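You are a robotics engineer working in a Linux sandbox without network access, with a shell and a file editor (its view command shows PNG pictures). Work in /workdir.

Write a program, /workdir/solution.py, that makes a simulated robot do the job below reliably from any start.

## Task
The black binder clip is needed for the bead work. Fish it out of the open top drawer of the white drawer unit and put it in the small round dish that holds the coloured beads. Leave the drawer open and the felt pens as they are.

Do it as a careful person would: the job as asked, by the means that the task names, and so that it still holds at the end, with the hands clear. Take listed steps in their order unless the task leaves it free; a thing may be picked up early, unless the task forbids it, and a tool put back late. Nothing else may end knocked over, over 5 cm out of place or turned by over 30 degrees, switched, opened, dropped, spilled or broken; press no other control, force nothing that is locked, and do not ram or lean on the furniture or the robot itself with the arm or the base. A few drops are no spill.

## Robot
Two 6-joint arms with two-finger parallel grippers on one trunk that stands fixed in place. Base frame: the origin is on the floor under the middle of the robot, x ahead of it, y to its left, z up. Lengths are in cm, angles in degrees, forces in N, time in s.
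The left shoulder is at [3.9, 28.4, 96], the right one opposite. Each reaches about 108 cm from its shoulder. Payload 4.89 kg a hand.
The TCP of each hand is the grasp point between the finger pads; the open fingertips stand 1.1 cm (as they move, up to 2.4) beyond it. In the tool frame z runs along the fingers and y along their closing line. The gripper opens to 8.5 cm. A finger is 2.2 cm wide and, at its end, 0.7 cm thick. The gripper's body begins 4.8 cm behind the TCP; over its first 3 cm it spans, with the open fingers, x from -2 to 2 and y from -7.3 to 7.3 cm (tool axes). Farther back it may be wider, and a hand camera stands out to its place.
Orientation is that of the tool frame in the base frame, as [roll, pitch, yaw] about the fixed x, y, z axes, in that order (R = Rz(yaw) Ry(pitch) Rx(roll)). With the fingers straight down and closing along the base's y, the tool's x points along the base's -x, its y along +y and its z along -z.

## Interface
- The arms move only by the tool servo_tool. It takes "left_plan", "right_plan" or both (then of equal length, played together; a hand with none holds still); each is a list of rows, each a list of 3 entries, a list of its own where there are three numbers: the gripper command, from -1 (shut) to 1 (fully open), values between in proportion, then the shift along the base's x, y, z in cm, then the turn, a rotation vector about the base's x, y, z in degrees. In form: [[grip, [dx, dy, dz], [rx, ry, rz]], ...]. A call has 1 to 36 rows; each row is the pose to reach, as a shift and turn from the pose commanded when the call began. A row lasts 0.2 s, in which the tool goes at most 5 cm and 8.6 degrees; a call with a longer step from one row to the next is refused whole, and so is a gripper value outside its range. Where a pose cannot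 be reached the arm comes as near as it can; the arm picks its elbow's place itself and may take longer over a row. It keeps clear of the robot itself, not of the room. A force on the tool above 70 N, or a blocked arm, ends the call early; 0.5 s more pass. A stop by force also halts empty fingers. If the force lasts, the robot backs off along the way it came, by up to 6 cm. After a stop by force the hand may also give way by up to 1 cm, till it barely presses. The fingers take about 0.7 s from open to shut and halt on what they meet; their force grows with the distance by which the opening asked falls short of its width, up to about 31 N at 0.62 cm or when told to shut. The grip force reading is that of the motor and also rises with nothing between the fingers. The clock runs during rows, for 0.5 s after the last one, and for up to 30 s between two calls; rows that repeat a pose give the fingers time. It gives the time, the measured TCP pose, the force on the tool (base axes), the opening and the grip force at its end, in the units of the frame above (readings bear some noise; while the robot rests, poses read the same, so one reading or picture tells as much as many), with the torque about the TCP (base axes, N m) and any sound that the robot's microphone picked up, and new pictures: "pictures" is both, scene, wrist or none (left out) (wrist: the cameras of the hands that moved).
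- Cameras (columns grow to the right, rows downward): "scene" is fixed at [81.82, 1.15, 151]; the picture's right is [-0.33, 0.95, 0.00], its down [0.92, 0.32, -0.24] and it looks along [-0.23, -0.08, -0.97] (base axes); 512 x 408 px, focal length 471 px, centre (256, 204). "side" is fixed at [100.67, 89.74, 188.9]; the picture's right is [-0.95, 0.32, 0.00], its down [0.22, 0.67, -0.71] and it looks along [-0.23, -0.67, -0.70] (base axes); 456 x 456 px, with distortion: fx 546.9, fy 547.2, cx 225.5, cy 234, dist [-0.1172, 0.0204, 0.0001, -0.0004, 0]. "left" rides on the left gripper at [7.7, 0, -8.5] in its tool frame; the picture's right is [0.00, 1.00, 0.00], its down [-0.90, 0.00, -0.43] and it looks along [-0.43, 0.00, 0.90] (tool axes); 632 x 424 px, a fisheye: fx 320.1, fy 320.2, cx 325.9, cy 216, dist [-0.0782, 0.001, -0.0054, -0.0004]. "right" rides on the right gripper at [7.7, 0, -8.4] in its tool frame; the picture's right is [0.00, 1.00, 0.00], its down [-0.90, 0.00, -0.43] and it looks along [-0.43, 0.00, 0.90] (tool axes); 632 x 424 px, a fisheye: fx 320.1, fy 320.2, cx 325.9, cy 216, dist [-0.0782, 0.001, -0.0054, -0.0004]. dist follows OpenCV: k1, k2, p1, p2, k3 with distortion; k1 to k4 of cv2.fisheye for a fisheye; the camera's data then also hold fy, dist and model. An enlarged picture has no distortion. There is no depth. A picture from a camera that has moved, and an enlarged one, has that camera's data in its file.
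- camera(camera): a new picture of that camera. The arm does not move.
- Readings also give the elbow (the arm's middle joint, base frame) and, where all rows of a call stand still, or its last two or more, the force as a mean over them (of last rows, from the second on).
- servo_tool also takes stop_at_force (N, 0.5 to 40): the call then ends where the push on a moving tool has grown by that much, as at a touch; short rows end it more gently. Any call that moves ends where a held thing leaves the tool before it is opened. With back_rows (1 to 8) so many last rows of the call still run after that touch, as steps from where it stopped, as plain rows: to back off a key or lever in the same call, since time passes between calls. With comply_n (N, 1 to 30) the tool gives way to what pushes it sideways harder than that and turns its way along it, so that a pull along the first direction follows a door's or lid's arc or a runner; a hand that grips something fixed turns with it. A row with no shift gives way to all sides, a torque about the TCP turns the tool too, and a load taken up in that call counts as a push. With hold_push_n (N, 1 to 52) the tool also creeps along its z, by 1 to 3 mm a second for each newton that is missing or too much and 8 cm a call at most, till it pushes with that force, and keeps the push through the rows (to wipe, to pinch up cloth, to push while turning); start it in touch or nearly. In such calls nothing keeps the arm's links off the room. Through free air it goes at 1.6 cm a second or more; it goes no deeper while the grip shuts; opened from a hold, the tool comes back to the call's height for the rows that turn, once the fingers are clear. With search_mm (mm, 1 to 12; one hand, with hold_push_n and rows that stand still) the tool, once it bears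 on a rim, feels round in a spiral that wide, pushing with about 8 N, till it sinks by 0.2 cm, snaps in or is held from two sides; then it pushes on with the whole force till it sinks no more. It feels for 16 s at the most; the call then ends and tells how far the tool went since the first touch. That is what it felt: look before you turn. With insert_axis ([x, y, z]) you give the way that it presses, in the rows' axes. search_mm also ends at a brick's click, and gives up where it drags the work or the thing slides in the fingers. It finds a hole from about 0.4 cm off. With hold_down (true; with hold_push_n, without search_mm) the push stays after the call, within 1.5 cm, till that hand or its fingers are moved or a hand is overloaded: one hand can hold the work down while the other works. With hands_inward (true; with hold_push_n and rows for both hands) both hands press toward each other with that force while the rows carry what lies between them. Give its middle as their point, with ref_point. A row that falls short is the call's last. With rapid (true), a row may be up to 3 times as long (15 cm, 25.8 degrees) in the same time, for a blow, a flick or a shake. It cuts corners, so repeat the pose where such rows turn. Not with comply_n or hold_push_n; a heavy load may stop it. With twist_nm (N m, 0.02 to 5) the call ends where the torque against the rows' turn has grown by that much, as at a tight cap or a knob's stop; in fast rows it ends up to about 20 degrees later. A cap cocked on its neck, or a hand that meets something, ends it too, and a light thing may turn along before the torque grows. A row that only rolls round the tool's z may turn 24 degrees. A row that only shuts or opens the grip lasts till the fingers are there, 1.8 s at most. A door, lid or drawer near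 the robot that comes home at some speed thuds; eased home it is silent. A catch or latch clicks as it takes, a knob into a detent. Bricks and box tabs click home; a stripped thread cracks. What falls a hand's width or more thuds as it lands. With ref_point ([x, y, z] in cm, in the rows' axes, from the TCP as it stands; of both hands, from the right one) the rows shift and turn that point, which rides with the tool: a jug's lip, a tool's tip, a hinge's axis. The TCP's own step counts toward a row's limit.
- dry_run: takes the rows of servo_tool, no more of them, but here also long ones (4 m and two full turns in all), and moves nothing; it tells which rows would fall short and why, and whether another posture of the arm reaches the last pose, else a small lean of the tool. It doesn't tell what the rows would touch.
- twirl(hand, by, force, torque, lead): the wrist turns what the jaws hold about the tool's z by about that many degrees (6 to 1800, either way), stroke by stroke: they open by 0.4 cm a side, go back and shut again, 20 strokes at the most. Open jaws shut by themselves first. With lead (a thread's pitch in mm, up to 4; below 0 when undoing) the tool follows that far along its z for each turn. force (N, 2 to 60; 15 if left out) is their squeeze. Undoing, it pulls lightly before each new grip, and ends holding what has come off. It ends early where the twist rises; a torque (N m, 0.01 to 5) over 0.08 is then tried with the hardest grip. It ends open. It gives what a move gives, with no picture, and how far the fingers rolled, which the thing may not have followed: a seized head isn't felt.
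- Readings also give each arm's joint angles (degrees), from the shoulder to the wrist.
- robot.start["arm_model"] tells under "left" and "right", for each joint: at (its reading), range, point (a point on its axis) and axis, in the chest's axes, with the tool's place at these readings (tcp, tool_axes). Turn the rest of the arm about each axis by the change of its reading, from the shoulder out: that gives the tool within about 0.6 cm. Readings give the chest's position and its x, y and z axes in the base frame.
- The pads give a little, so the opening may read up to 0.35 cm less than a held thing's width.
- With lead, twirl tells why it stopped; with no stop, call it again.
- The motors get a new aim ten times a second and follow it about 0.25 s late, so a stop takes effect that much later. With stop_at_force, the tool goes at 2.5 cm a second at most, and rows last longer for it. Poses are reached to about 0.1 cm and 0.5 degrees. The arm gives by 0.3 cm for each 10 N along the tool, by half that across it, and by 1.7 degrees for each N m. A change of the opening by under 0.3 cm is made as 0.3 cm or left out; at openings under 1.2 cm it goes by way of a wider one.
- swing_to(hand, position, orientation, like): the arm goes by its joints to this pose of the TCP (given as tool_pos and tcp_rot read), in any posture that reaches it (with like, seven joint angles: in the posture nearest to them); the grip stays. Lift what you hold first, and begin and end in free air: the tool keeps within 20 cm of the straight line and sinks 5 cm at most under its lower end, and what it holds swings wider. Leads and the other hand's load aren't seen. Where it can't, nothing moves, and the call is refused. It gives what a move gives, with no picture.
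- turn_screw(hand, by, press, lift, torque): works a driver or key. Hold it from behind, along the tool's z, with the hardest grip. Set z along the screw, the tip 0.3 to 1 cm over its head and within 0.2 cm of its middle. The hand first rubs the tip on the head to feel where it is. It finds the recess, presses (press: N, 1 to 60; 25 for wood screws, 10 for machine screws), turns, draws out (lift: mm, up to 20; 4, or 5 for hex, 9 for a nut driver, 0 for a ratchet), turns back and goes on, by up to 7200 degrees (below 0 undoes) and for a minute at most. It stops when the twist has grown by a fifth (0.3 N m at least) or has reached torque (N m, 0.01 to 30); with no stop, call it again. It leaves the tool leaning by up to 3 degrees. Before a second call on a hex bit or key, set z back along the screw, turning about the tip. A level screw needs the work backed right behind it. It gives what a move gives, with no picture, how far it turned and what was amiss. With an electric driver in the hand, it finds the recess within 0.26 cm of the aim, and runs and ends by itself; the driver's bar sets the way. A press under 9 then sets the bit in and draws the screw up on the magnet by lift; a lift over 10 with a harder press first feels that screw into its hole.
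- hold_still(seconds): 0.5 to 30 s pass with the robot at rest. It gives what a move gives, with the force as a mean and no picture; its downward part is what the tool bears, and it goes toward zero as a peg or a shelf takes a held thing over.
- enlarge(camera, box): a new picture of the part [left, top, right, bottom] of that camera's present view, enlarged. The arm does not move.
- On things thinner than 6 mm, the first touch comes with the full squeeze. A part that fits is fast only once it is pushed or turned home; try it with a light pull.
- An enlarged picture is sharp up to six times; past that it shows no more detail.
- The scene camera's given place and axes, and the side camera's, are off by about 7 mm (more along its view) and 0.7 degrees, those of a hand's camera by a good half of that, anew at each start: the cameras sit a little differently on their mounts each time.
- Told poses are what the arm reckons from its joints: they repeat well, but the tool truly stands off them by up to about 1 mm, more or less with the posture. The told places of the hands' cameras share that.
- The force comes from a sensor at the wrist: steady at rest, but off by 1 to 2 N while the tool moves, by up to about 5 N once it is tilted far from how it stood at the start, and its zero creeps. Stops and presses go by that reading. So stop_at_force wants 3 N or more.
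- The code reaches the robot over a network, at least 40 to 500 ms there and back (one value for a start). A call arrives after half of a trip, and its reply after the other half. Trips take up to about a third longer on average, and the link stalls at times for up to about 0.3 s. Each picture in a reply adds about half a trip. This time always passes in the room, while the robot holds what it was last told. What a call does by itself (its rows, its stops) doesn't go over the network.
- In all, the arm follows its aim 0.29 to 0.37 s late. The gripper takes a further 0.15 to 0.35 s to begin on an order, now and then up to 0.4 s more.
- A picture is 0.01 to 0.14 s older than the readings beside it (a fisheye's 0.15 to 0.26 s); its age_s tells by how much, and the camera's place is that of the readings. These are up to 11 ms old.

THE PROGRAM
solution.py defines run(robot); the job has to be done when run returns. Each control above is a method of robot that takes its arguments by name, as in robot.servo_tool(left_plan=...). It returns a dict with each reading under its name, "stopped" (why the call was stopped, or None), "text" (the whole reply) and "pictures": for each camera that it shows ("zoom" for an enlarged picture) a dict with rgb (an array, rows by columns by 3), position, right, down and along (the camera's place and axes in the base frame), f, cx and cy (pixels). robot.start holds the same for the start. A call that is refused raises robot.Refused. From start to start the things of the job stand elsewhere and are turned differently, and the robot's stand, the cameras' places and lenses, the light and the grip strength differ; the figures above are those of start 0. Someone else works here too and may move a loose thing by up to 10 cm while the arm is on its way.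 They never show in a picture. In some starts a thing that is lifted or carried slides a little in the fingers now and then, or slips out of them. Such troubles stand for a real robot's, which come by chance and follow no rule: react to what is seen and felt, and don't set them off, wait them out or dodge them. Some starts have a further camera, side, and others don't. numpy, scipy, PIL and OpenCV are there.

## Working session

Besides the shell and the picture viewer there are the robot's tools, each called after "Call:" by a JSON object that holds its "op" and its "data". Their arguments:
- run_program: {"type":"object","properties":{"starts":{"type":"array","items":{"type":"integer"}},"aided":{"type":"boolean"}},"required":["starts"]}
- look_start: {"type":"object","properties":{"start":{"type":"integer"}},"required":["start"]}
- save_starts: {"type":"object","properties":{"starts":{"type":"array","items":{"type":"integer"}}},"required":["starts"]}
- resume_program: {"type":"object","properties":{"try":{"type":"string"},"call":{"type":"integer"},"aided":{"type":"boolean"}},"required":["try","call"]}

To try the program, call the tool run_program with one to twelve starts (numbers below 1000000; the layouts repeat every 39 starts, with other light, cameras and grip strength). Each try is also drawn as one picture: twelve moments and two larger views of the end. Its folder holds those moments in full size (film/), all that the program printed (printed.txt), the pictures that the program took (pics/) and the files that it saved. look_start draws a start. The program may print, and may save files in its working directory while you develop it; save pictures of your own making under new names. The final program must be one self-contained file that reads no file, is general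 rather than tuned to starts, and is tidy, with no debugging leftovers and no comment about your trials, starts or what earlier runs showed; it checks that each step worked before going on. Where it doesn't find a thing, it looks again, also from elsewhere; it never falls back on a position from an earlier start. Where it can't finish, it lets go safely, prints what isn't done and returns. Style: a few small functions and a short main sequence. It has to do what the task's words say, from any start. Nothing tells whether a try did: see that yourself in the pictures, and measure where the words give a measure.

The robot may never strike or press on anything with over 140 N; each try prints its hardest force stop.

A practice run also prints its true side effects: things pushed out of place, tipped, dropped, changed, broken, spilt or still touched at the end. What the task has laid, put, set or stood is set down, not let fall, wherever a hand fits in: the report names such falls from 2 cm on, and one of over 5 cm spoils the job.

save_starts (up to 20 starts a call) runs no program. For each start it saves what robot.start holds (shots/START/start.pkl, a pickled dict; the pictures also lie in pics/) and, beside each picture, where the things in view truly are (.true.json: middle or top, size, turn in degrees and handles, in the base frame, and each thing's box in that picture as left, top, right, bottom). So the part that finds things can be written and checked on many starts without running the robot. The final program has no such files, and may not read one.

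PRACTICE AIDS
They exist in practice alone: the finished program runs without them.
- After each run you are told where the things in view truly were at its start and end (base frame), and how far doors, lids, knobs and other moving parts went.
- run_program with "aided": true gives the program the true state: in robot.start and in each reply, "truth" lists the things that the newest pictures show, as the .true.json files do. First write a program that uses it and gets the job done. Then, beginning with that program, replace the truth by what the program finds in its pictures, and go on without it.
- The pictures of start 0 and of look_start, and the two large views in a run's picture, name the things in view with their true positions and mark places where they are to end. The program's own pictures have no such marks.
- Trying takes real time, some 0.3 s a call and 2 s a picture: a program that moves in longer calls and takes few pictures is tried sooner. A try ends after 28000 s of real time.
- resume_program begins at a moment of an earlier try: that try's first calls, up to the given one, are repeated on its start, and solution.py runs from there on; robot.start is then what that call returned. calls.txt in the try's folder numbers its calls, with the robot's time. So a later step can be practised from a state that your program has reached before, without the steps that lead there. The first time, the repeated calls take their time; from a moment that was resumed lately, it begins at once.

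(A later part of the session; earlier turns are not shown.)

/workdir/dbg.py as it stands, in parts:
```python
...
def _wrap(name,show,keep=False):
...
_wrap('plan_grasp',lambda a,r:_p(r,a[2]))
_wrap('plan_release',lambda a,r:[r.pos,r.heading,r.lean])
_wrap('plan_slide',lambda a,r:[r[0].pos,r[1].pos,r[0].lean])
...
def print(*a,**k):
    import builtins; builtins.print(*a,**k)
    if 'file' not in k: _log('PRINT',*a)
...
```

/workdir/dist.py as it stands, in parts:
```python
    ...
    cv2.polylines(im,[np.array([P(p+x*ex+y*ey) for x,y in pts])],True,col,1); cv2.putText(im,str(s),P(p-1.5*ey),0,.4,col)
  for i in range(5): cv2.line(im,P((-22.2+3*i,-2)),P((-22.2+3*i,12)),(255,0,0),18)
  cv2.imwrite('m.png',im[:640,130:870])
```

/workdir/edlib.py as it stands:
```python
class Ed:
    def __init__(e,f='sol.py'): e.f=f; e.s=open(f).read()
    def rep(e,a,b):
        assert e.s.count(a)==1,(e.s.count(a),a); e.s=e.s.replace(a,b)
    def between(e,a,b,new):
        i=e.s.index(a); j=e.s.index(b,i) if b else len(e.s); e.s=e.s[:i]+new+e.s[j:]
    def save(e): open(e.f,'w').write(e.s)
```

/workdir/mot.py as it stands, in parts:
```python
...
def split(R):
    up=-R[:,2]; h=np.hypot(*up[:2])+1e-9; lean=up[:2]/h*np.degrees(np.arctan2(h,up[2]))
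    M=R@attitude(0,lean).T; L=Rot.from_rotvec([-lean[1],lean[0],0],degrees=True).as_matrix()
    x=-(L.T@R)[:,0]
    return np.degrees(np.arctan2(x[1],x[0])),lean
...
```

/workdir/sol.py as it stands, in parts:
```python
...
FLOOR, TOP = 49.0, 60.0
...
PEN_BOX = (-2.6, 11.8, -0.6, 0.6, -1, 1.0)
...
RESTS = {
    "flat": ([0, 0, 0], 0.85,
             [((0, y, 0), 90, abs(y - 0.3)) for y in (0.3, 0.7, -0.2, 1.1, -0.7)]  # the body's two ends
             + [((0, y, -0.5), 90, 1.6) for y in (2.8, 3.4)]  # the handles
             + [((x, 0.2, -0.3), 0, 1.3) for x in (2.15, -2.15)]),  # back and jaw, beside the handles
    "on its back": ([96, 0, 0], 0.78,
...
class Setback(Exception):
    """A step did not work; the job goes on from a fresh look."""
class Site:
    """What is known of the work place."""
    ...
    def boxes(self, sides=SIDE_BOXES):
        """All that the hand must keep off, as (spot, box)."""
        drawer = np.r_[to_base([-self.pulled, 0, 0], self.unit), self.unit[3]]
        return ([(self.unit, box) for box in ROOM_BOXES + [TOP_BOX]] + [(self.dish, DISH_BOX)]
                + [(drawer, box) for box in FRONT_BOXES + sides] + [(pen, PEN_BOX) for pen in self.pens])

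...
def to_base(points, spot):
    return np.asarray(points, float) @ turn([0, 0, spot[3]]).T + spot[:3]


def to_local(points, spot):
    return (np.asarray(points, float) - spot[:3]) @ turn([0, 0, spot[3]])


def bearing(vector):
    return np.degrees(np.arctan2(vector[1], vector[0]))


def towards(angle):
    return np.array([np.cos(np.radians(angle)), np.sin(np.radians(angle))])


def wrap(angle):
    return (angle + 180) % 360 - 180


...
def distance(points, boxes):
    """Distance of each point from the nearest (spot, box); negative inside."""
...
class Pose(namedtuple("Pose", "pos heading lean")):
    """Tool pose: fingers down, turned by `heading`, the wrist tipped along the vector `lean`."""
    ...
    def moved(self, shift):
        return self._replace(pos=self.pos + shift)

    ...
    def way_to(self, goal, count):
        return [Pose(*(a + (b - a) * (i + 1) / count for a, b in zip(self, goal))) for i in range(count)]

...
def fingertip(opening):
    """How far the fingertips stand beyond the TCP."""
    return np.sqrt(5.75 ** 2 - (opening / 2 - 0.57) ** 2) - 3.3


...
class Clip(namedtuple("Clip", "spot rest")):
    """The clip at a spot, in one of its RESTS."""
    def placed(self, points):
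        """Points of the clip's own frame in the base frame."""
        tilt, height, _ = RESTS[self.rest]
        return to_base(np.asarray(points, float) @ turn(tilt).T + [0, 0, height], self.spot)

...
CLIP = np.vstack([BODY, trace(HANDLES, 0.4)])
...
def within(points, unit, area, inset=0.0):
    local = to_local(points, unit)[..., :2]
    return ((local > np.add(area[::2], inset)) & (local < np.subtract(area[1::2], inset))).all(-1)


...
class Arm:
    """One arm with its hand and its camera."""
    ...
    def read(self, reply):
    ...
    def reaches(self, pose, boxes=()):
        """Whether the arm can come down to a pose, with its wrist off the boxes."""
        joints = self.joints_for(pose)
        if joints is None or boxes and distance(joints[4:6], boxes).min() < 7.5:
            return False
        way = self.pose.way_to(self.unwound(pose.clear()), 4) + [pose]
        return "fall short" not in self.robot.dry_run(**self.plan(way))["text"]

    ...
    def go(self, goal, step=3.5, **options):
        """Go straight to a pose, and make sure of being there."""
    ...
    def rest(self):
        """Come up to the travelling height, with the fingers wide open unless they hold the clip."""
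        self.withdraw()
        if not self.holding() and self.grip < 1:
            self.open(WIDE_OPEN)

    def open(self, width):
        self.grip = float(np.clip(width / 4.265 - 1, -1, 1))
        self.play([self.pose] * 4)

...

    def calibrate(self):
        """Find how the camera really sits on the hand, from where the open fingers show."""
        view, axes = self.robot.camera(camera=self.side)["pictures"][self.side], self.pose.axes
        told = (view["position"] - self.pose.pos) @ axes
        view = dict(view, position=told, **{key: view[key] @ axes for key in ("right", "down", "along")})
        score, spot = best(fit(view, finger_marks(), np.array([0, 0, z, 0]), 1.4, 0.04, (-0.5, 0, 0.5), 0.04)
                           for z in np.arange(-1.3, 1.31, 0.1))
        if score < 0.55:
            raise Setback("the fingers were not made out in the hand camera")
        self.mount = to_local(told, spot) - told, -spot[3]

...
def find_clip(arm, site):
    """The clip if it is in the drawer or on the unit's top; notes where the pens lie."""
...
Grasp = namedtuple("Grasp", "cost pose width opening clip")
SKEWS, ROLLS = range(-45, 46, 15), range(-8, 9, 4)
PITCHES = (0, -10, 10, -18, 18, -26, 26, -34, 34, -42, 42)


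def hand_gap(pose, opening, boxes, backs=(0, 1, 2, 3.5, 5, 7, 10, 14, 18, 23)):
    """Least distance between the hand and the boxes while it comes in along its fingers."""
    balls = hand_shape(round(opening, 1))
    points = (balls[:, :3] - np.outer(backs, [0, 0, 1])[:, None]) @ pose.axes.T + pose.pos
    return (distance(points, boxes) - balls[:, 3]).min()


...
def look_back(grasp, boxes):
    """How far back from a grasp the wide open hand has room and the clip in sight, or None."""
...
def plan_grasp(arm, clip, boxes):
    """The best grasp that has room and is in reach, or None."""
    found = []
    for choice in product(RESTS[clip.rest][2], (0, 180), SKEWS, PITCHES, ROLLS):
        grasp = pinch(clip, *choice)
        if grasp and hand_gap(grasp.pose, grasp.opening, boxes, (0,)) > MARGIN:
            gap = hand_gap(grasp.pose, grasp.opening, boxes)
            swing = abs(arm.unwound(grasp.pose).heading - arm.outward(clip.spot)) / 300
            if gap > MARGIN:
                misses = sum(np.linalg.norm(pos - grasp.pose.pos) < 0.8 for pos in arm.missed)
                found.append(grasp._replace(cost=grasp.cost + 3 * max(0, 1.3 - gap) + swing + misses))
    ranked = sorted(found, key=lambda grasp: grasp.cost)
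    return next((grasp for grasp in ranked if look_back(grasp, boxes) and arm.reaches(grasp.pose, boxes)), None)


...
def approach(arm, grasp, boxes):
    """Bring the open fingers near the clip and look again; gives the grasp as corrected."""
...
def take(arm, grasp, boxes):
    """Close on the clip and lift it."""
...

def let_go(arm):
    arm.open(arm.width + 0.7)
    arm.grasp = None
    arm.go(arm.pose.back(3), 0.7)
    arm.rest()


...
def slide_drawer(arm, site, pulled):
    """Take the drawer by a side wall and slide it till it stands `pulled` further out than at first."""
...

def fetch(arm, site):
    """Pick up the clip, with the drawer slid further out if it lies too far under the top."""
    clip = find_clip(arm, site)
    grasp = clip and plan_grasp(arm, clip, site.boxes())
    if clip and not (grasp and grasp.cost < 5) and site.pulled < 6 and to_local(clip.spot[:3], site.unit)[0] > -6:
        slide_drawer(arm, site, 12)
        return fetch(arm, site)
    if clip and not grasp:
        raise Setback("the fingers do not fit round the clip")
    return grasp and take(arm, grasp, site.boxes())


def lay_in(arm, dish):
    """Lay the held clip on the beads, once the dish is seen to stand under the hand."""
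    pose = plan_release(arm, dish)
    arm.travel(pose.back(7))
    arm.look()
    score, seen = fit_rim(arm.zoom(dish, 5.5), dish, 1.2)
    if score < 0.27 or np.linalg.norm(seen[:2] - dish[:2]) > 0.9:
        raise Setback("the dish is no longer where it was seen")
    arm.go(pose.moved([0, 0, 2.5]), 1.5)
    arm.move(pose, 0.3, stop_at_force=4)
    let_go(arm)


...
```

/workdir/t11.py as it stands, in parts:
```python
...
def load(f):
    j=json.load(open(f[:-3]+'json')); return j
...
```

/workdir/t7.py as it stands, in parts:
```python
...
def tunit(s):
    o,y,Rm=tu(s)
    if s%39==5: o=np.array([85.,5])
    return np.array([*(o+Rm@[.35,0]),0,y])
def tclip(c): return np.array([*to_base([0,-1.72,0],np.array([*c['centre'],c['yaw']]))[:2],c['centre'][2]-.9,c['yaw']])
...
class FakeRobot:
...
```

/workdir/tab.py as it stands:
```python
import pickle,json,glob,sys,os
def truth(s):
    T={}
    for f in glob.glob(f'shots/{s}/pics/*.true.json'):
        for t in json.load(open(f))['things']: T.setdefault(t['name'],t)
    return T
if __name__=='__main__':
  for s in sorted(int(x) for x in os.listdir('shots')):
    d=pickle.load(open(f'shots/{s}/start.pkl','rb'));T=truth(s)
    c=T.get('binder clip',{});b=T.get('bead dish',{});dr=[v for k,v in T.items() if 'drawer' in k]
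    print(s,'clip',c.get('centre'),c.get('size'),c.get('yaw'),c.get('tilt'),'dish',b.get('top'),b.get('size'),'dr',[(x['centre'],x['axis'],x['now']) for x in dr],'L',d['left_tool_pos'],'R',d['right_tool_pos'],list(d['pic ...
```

```bash
cd /workdir && python3 - <<'E'
from edlib import Ed
e=Ed()
e.rep('''def carried(grasp, pose, points):''','''def touch_down(clip, way, aside, heading, lean):
    """The pose of the shut fingers, just off the floor and short of the clip, for a push along `way`."""
    pose = Pose(clip.placed([0, 0.5, 0]) + aside * np.cross([0, 0, 1], way), heading, lean)
    axes = pose.axes
    height = clip.spot[2] + 0.2 + np.abs(axes[2, :2]) @ [1.1, 0.8] - pose.pos[2]
    tips = pose.pos + [0, 0, height] - np.outer(np.arange(8, -2, -0.1), way)
    x, y, z = np.moveaxis((clip.placed(CLIP) - tips[:, None]) @ axes, -1, 0)
    touching = ((np.abs(x) < 1.4) & (np.abs(y) < 1.15) & (z < 0.3)).any(1)
    return pose._replace(pos=tips[touching.argmax()] - fingertip(0) * axes[:, 2])


def plan_nudge(arm, clip, boxes):
    """The two ends of a push with the shut fingertips that brings the clip into more room."""
    pushes = []
    for angle, aside, length in product(range(0, 360, 15), (0, -0.8, 0.8, -1.6, 1.6), (3, 5.5)):
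        way = np.r_[towards(angle), 0]
        squeeze = -min(distance(clip.placed(CLIP) + part * length * way, boxes).min() for part in (0.5, 1))
        room = distance(clip.placed([0, 0.5, 0]) + length * way, boxes)
        if squeeze < 0.5:
            pushes.append((0.6 * abs(aside) + max(squeeze, -1) - min(room, 6), way, aside, length))
    leans = [np.zeros(2)] + [lean * towards(angle) for lean in (15, 30, 42) for angle in range(0, 360, 45)]
    for (_, way, aside, length), lean in product(sorted(pushes, key=lambda push: push[0]), leans):
        for heading in bearing(way) + np.array([0, 180, 90, 270, 45, 135, 225, 315]):
            start = touch_down(clip, way, aside, heading, lean)
            end = start.moved((length + 0.3) * way)
            if (all(hand_gap(pose, 0, boxes, (0,)) > 0.35 for pose in [start, *start.way_to(end, 3)])
                    and all(hand_gap(pose, 0, boxes) > 0.35 and arm.reaches(pose, boxes) for pose in (start, end))):
                return start, end
    raise Setback("the fingers fit neither round nor behind the clip")


def carried(grasp, pose, points):''')
e.save()
E
cat > t19.py <<'E'
from t7 import *
def push(clip,start,end,boxes):
    """quasi-static planar push"""
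    spot=clip.spot.copy(); ax=start.axes; way=(end.pos-start.pos); L=np.linalg.norm(way); way/=L; walls=boxes[:-5]; pens=boxes[-5:]; pen=9; jam=0
    def apply(p,n,d):
        c=Clip(spot,clip.rest).placed([0,0.6,0]); r=(p-c)[:2]; t=r[0]*n[1]-r[1]*n[0]; lam=d/(1+t*t/2.2)
        da=np.degrees(lam*t/2.2); spot[3]+=da; c2=Clip(spot,clip.rest).placed([0,0.6,0]); spot[:2]+=c[:2]-c2[:2]+lam*n[:2]
    for s in np.arange(0,L,0.05):
        tip=start.pos+s*way+fingertip(0)*ax[:,2]
        for it in range(6):
            P=Clip(spot,clip.rest).placed(CLIP); q=(P-tip)@ax; d=np.min([1.1-abs(q[:,0]),.85-abs(q[:,1]),-q[:,2]],axis=0); i=d.argmax(); hit=d[i]>0.002
            if hit:
                k=np.argmin([1.1-abs(q[i,0]),.85-abs(q[i,1])]); n=ax[:,k]*np.sign(q[i,k]); n[2]=0; n/=np.linalg.norm(n); n=n+1.0*way; n/=np.linalg.norm(n); apply(P[i],n,d[i])
            P=Clip(spot,clip.rest).placed(CLIP); D=distance(P,walls); i=D.argmin()
            if D[i]<-0.002:
                g=np.array([distance(P[i]+e,walls)-distance(P[i]-e,walls) for e in np.eye(3)[:2]*.01]); 
                if np.linalg.norm(g)>0: apply(P[i],g/np.linalg.norm(g),-D[i])
            elif not hit: break
        else: jam+=1
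        pen=min(pen,distance(P,pens).min())
    return Clip(spot,clip.rest),pen,jam
def trial(job):
    s,mode,seed=job; rng=np.random.default_rng(seed)
    r=FakeRobot(); r.start=pickle.load(open(f'shots/{s}/start.pkl','rb')); arm=Arm(r,'right'); T=truth(s); u=tunit(s)
    site=Site(u); site.dish=np.array([*T['bead dish']['top'][:2],60,0]); site.pens=[np.array([*to_base([-22.5+3*i,.5,49],u),u[3]+102]) for i in range(5)]; boxes=site.boxes()
    while True:
        spot=tclip(T['binder clip']); spot[2]=49; rest='flat'
        if mode=='moved': spot[:2]+=rng.uniform(4,10)*towards(rng.uniform(0,360))
        if mode=='fell': spot=np.array([*to_base([rng.uniform(-26,2),rng.uniform(-16,16),49],u),rng.uniform(0,360)]); rest=list(RESTS)[seed%3]
        clip=Clip(spot,rest)
        if (distance(clip.placed(CLIP),boxes).min()>0.05 and within(spot[:3],u,(-26.9,20,-16.6,16.6))): break
    out=''
    for k in range(4):
        out+=' %s %d %s'%(to_local(clip.spot[:3],u)[:2].round(),wrap(clip.spot[3]-u[3]),rest[-4:] if k==0 else '')
        g=plan_grasp(arm,clip,boxes)
        if not(g and g.cost<5) and to_local(clip.spot[:3],u)[0]>-6 and not site.pulled:
            out+=' SLIDE'; site.pulled=12; d=np.r_[-12*towards(u[3]),0,0]; site.pens=[p+d for p in site.pens]; boxes=site.boxes(); clip=Clip(clip.spot+d,rest); g=plan_grasp(arm,clip,boxes)
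        if g: return '%d %d%s OK c %.1f'%(seed,s,out,g.cost)
        t=time.time()
        try: a,b=plan_nudge(arm,clip,boxes)
        except Setback: return '%d %d%s FAIL %.0fs'%(seed,s,out,time.time()-t)
        t=time.time()-t; clip,pen,jam=push(clip,a,b,boxes); out+='[push %d lean %d pen %.1f jam %d %.0fs]'%(bearing(b.pos-a.pos),np.linalg.norm(a.lean),pen,jam,t)
    return '%d %d%s LOOP'%(seed,s,out)
if __name__=='__main__':
  from multiprocessing import Pool
  mode=sys.argv[1]; idx=[i for i,l in enumerate(open(f'o_{mode}.txt')) if 'FAIL' in l]
  for l in Pool().imap(trial,[(i%39,mode,i) for i in idx]): print(l,flush=True)
E
OMP_NUM_THREADS=1 python3 t19.py moved; wc -l o_fell.txt; OMP_NUM_THREADS=1 python3 t19.py fell
```

```text
18 18 [-22. -14.] -63 flat[push 44 lean 29 pen 8.8 jam 0 3s] [-19. -13.] -125  OK c 2.8
27 27 [-24.  -3.] -147 flat[push -60 lean 42 pen 0.4 jam 0 0s] [-22.  -8.] -157  OK c 3.2
77 38 [-25. -13.] -102 flat FAIL 12s
96 18 [-23. -15.] -63 flat[push 105 lean 42 pen 8.3 jam 1 8s] [-23. -14.] -26  OK c 6.6
104 26 [-22. -14.] -59 flat[push 29 lean 29 pen 7.8 jam 0 3s] [-18. -12.] -78  OK c 3.0
124 7 [-14. -15.] -49 flat[push 135 lean 29 pen 2.5 jam 8 3s] [-16.  -9.] 3  OK c 0.2
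129 12 [-6. 14.] -156 flat[push -30 lean 30 pen 4.8 jam 2 1s] [-2. 11.] -121  SLIDE OK c 1.4
133 16 [-24. -14.] -85 flat[push -15 lean 42 pen 9.0 jam 0 14s] [-21. -15.] -111  OK c 4.5
294 21 [-7. 13.] 63 flat[push -30 lean 30 pen 1.6 jam 23 1s] [-5. 10.] 69  OK c 3.1
309 36 [-21. -15.] 24 flat[push 45 lean 29 pen 7.5 jam 2 3s] [-20. -14.] -10  OK c 1.4
315 3 [  8. -12.] 127 flat SLIDE[push 45 lean 42 pen 9.0 jam 0 1s] [ -4. -10.] 103  OK c 2.9
377 26 [-22. -14.] -59 flat[push 29 lean 29 pen 6.5 jam 0 1s] [-18. -11.] -62  OK c 2.0
150 o_fell.txt
1 1 [-12.  14.] 51 back[push -30 lean 30 pen 0.6 jam 1 0s] [-9. 14.] 124  OK c 8.7
8 8 [-17.  16.] 114  end[push -164 lean 42 pen 1.3 jam 0 1s] [-19.  15.] 79 [push -164 lean 30 pen 1.5 jam 0 4s] [-22.  15.] 56 [push 0 lean 15 pen 1.5 jam 0 5s] [-20.  15.] 83 [push -15 lean 42 pen 2.0 jam 0 2s] LOOP
11 11 [-25. -11.] -25  end[push 45 lean 30 pen 4.5 jam 0 5s] [-24.  -9.] 30 [push 15 lean 42 pen 5.2 jam 0 5s] [-22.  -8.] 80 [push -45 lean 0 pen 5.4 jam 0 0s] [-20. -10.] 75  OK c 7.6
12 12 [-19.  14.] 68 flat[push 0 lean 15 pen 0.3 jam 0 0s] [-17.  14.] 65 [push 0 lean 15 pen 0.4 jam 19 0s] [-16.  14.] 61 [push 0 lean 15 pen 0.3 jam 33 0s] [-14.  14.] 81 [push -14 lean 42 pen -0.1 jam 0 1s] LOOP
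19 19 [-14.  14.] 98 back[push 0 lean 15 pen -0.1 jam 0 0s] [-9. 14.] 89 [push -30 lean 30 pen 2.4 jam 0 0s] [-4. 11.] 80  OK c 3.9
31 31 [ -1. -14.] -117 back SLIDE[push 29 lean 30 pen 9.0 jam 0 2s] [ -9. -11.] -74  OK c 2.1
46 7 [ -1. -14.] 98 back SLIDE[push 45 lean 42 pen 9.0 jam 0 0s] [ -9. -11.] 73  OK c 2.4
56 17 [ -6. -15.] -6  end SLIDE[push 60 lean 29 pen 9.0 jam 0 4s] [-17. -15.] -25 [push 135 lean 14 pen 7.4 jam 2 3s] [-20. -13.] 13  OK c 8.5
62 23 [-9.  8.] -78  end[push -45 lean 0 pen 1.6 jam 0 1s] [-5.  4.] -50  OK c 2.9
65 26 [-20.  14.] -145  end[push 0 lean 15 pen -0.0 jam 0 0s] [-15.  14.] 152 [push 0 lean 0 pen -0.0 jam 0 0s] [-9. 14.] 152 [push -45 lean 30 pen 1.1 jam 0 0s] [-6. 10.] 147  OK c 0.4
68 29 [-8. 15.] -110  end[push -45 lean 30 pen 4.0 jam 1 2s] [-6. 14.] -55 [push -45 lean 30 pen 5.4 jam 0 5s] [-3. 12.] 15  SLIDE[push -135 lean 0 pen 6.0 jam 0 0s] [-17.  10.] 5  OK c 9.4
76 37 [ -6. -14.] 111 back SLIDE[push 45 lean 30 pen 9.0 jam 0 0s] [-14. -10.] 108  OK c 0.4
80 2 [ -5. -15.] 13  end SLIDE[push 60 lean 30 pen 9.0 jam 0 4s] [-17. -15.] -28 [push 119 lean 29 pen 7.6 jam 0 3s] [-18. -13.] 0  OK c 12.0
85 7 [-25.  -1.] 166 back[push -75 lean 15 pen 0.1 jam 0 0s] [-24.  -6.] -176  OK c 9.3
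89 11 [-10.   9.] -96  end[push 14 lean 15 pen 0.8 jam 0 3s] [-10.   9.] -94 [push -30 lean 0 pen 0.9 jam 0 4s] [-9.  8.] -116  OK c 6.3
106 28 [  2. -15.] 44 back SLIDE[push 120 lean 30 pen 9.0 jam 0 5s] [-12. -13.] 99  OK c 12.0
118 1 [ 0. 14.] 99 back SLIDE[push -135 lean 15 pen 8.0 jam 2 2s] [-15.  13.] 63  OK c 6.6
130 13 [-13. -14.] 110 back[push 44 lean 30 pen 6.0 jam 0 0s] [-10. -10.] 108  OK c 0.2
136 19 [-22. -14.] 41 back[push 75 lean 29 pen 9.0 jam 0 4s] [-23. -13.] 58 [push 29 lean 29 pen 8.8 jam 0 4s] [-22. -13.] 35  OK c 8.4
139 22 [-24.  14.] 31 back FAIL 5s
143 26 [-14.  15.] -177  end[push -14 lean 42 pen -0.0 jam 1 0s] [-10.  14.] 157 [push -45 lean 30 pen 1.2 jam 0 0s] [-6. 10.] 147  OK c 0.4
```

```bash
cd /workdir && python3 - <<'E'
from edlib import Ed
e=Ed()
e.between('def touch_down','def carried','''def touch_down(clip, way, aside, heading, lean):
    """The shut fingers just off the floor and short of the clip, ready to push it along `way`."""
    pose = Pose(clip.placed([0, 0.5, 0]) + aside * np.cross([0, 0, 1], way), heading, lean)
    axes = pose.axes
    height = clip.spot[2] + 0.2 + np.abs(axes[2, :2]) @ [1.1, 0.8] - pose.pos[2]
    tips = pose.pos + [0, 0, height] - np.outer(np.arange(8, -2, -0.1), way)
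    x, y, z = np.moveaxis((clip.placed(CLIP) - tips[:, None]) @ axes, -1, 0)
    touching = ((np.abs(x) < 1.4) & (np.abs(y) < 1.15) & (z < 0.3)).any(1)
    return Grasp(0, pose._replace(pos=tips[touching.argmax()] - fingertip(0) * axes[:, 2]), 0, 0, clip)


def useful_pushes(clip, site):
    """Pushes (way, aside, length) that spare pens and walls, those that gain the most room first."""
    found, boxes, pens = [], site.boxes(), [(pen, PEN_BOX) for pen in site.pens] or site.boxes()[:1]
    for angle, length in product(range(0, 360, 15), (3, 5.5)):
        way = np.r_[towards(angle), 0]
        path = clip.placed(CLIP) + np.linspace(0, length * way, 4)[:, None]
        gaps, pen_gaps = distance(path, boxes).min(1), distance(path, pens).min(1)
        if gaps.min() > min(gaps[0], 0) - 0.4 and pen_gaps.min() > min(pen_gaps[0], 0.4) - 0.1:
            room = min(distance(clip.placed([0, 0.5, 0]) + length * way, boxes), 6) + min(gaps[-1], 1)
            found += [(0.6 * abs(aside) - room, (way, aside, length)) for aside in (0, -0.8, 0.8, -1.6, 1.6)]
    return [push for _, push in sorted(found, key=lambda item: item[0])]


def plan_nudge(arm, clip, site):
    """(start, shift) of the best push that has room, is in reach and has not been tried; or None."""
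    boxes = site.boxes()
    leans = [np.zeros(2)] + [lean * towards(angle) for lean in (15, 30, 42) for angle in range(0, 360, 45)]
    for (way, aside, length), lean, swing in product(useful_pushes(clip, site), leans, SWINGS):
        start, shift = touch_down(clip, way, aside, bearing(way) + swing, lean), (length + 0.3) * way
        poses = [start.pose.moved(part * shift) for part in np.linspace(0, 1, 4)]
        if (all(hand_gap(pose, 0, boxes, (0,)) > 0.35 for pose in poses) and not arm.misses(start.pose)
                and all(hand_gap(pose, 0, boxes) > 0.35 and arm.reaches(pose, boxes) for pose in poses[::3])
                and look_back(start, boxes)):
            return start, shift
    return None


''')
e.rep('''SKEWS, ROLLS = range(-45, 46, 15), range(-8, 9, 4)
''','''SKEWS, ROLLS = range(-45, 46, 15), range(-8, 9, 4)
SWINGS = (0, 180, 90, 270, 45, 135, 225, 315)
''')
e.rep('''                misses = sum(np.linalg.norm(pos - grasp.pose.pos) < 0.8 for pos in arm.missed)
                found.append(grasp._replace(cost=grasp.cost + 3 * max(0, 1.3 - gap) + swing + misses))
''','''                found.append(grasp._replace(cost=grasp.cost + 3 * max(0, 1.3 - gap) + swing + arm.misses(grasp.pose)))
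''')
e.rep('''    def calibrate(self):''','''    def misses(self, pose):
        """How often the hand has been at this place in vain."""
        return sum(np.linalg.norm(pos - pose.pos) < 0.8 for pos in self.missed)

    def calibrate(self):''')
e.rep('''def let_go(arm):''','''def nudge(arm, start, shift, boxes):
    """Push the clip along the floor with the shut fingertips."""
    arm.missed.append(start.pose.pos)
    pose = approach(arm, start, boxes).pose
    arm.go(pose, 0.5, stop_at_force=5)
    arm.go(pose.moved(shift), 0.4, stop_at_force=5)
    arm.go(pose.moved(0.9 * shift), 0.4)
    arm.rest()


def let_go(arm):''')
e.between('def fetch','def lay_in','''def fetch(arm, site):
    """Pick up the clip. Where the fingers lack room, slide the drawer further out or push the clip free."""
    for limit in (6, 7, 8, 10, 20):
        clip = find_clip(arm, site)
        if not clip:
            return None
        grasp = plan_grasp(arm, clip, site.boxes())
        if grasp and grasp.cost < limit:
            return take(arm, grasp, site.boxes())
        if site.pulled < 6 and clip.spot[2] == FLOOR and to_local(clip.spot[:3], site.unit)[0] > -6:
            slide_drawer(arm, site, 12)
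        elif push := plan_nudge(arm, clip, site):
            nudge(arm, *push, site.boxes())
    raise Setback("the fingers do not fit round the clip")


''')
e.save()
s=open('t19.py').read()
s=s.replace('''        try: a,b=plan_nudge(arm,clip,boxes)
        except Setback: return '%d %d%s FAIL %.0fs'%(seed,s,out,time.time()-t)
''','''        p=plan_nudge(arm,clip,site)
        if not p: return '%d %d%s FAIL(%s) %.0fs'%(seed,s,out,g and g.cost,time.time()-t)
        a=p[0].pose; b=a.moved(p[1]); arm.missed.append(a.pos)
''').replace("if g: return","if g and g.cost<(6,7,8,10,20)[k]: return").replace("range(4):","range(5):").replace("g.cost<5","g.cost<6").replace("if 'FAIL' in l]","if 'FAIL' in l or float(l.split(' c ')[1].split(']')[0])>6]")
open('t19.py','w').write(s)
s=open('dbg.py').read()
s=s.replace("_wrap('plan_release'","_wrap('plan_nudge',lambda a,r:[r[0].pose.pos,r[0].pose.heading,r[0].pose.lean,r[1]] if r else [None])\n_wrap('plan_release'")
open('dbg.py','w').write(s)
E
python3 --version; OMP_NUM_THREADS=1 python3 t19.py moved;  OMP_NUM_THREADS=1 python3 t19.py fell > o_fell2.txt; grep -c OK o_fell2.txt; grep -v OK o_fell2.txt; grep -o "pen [-0-9.]*" o_fell2.txt | sort -k2 -n | head -5 | paste -s; cat sol.py dbg.py > solution.py
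```

```text
Python 3.13.15
18 18 [-22. -14.] -63 flat[push 44 lean 29 pen 8.8 jam 0 3s] [-19. -13.] -125  OK c 2.8
27 27 [-24.  -3.] -147 flat[push -60 lean 42 pen 0.4 jam 0 0s] [-22.  -8.] -157  OK c 3.2
57 18 [-21. -15.] -63 flat[push 45 lean 30 pen 9.0 jam 0 3s] [-19. -13.] -130  OK c 4.1
77 38 [-25. -13.] -102 flat FAIL(None) 15s
96 18 [-23. -15.] -63 flat[push 105 lean 42 pen 8.3 jam 1 10s] [-23. -14.] -26  OK c 6.6
104 26 [-22. -14.] -59 flat[push 29 lean 29 pen 7.8 jam 0 4s] [-18. -12.] -78  OK c 3.0
124 7 [-14. -15.] -49 flat[push 135 lean 29 pen 2.5 jam 8 3s] [-16.  -9.] 3  OK c 0.2
129 12 [-6. 14.] -156 flat[push -30 lean 30 pen 4.8 jam 2 1s] [-2. 11.] -121  SLIDE OK c 1.4
133 16 [-24. -14.] -85 flat[push -15 lean 42 pen 9.0 jam 0 15s] [-21. -15.] -111  OK c 4.5
177 21 [-6. 12.] 63 flat[push -75 lean 42 pen 2.8 jam 32 0s] [-5.  7.] 55  OK c 1.7
181 25 [-25.  -7.] -133 flat[push -45 lean 30 pen 3.6 jam 0 4s] [-23.  -9.] 145  OK c 4.0
198 3 [  8. -11.] 127 flat SLIDE[push 0 lean 29 pen 9.0 jam 0 0s] [ -4. -11.] 99  OK c 5.3
202 7 [-17. -14.] -49 flat[push 135 lean 29 pen 5.5 jam 44 4s] [-20. -12.] -9  OK c 0.2
209 14 [ -7. -14.] 76 flat[push 45 lean 30 pen 7.1 jam 0 1s] [ -3. -12.] 40  OK c 4.2
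241 7 [-25.  -7.] -49 flat[push -45 lean 42 pen 2.2 jam 6 2s] [-19.  -9.] -98  OK c 0.5
294 21 [-7. 13.] 63 flat[push -30 lean 30 pen 1.6 jam 23 1s] [-5. 10.] 69  OK c 3.1
297 24 [-25.  -6.] -63 flat[push -45 lean 15 pen 1.6 jam 0 1s] [-24.  -8.] -136  OK c 4.9
309 36 [-21. -15.] 24 flat[push 45 lean 29 pen 7.5 jam 2 3s] [-20. -14.] -10  OK c 1.4
315 3 [  8. -12.] 127 flat SLIDE[push 45 lean 42 pen 9.0 jam 0 1s] [ -4. -10.] 103  OK c 2.9
364 13 [-23. -15.] -28 flat[push 15 lean 42 pen 8.6 jam 1 10s] [-22. -15.] -56 [push 29 lean 29 pen 9.0 jam 0 7s] [-19. -13.] -144  OK c 2.2
377 26 [-22. -14.] -59 flat[push 29 lean 29 pen 6.5 jam 0 1s] [-18. -11.] -62  OK c 2.0
29
8 8 [-17.  16.] 114  end[push -164 lean 42 pen 1.3 jam 0 1s] [-19.  15.] 79 [push -164 lean 30 pen 1.5 jam 0 3s] [-22.  15.] 56 [push 0 lean 15 pen 1.5 jam 0 1s] [-20.  15.] 83 [push -164 lean 42 pen 1.7 jam 13 4s] [-22.  15.] 60 [push 0 lean 29 pen 1.7 jam 2 3s] LOOP
12 12 [-19.  14.] 68 flat[push 0 lean 15 pen 0.3 jam 0 0s] [-17.  14.] 65 [push 0 lean 15 pen 0.4 jam 19 0s] [-16.  14.] 61 [push 0 lean 15 pen 0.3 jam 33 0s] [-14.  14.] 81 [push 0 lean 15 pen 0.5 jam 27 0s] [-13.  14.] 81 [push 0 lean 15 pen 0.5 jam 27 0s] LOOP
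65 26 [-20.  14.] -145  end FAIL(None) 0s
139 22 [-24.  14.] 31 back FAIL(None) 1s
pen -0.0	pen 0.1	pen 0.2	pen 0.3	pen 0.3
```

```bash
cd /workdir && python3 - <<'E'
from edlib import Ed
e=Ed()
e.between('def fetch','def lay_in','''def make_room(arm, clip, site):
    """Slide the drawer further out if the clip lies far under the top, else push the clip free."""
    if site.pulled < 6 and to_local(clip.spot[:3], site.unit)[0] > -6:
        slide_drawer(arm, site, 12)
    elif push := plan_nudge(arm, clip, site):
        nudge(arm, *push, site.boxes())


def fetch(arm, site):
    """Pick up the clip; a poor grasp is taken only when making room has not led to a better one."""
    for limit in (6, 7, 8, 10, 20):
        clip = find_clip(arm, site)
        if not clip:
            return None
        grasp = plan_grasp(arm, clip, site.boxes())
        if grasp and grasp.cost < limit:
            return take(arm, grasp, site.boxes())
        if clip.spot[2] == FLOOR:
            make_room(arm, clip, site)
    raise Setback("the fingers do not fit round the clip")


''')
e.save()
E
cat sol.py dbg.py > solution.py
```

```text
(no output)
```

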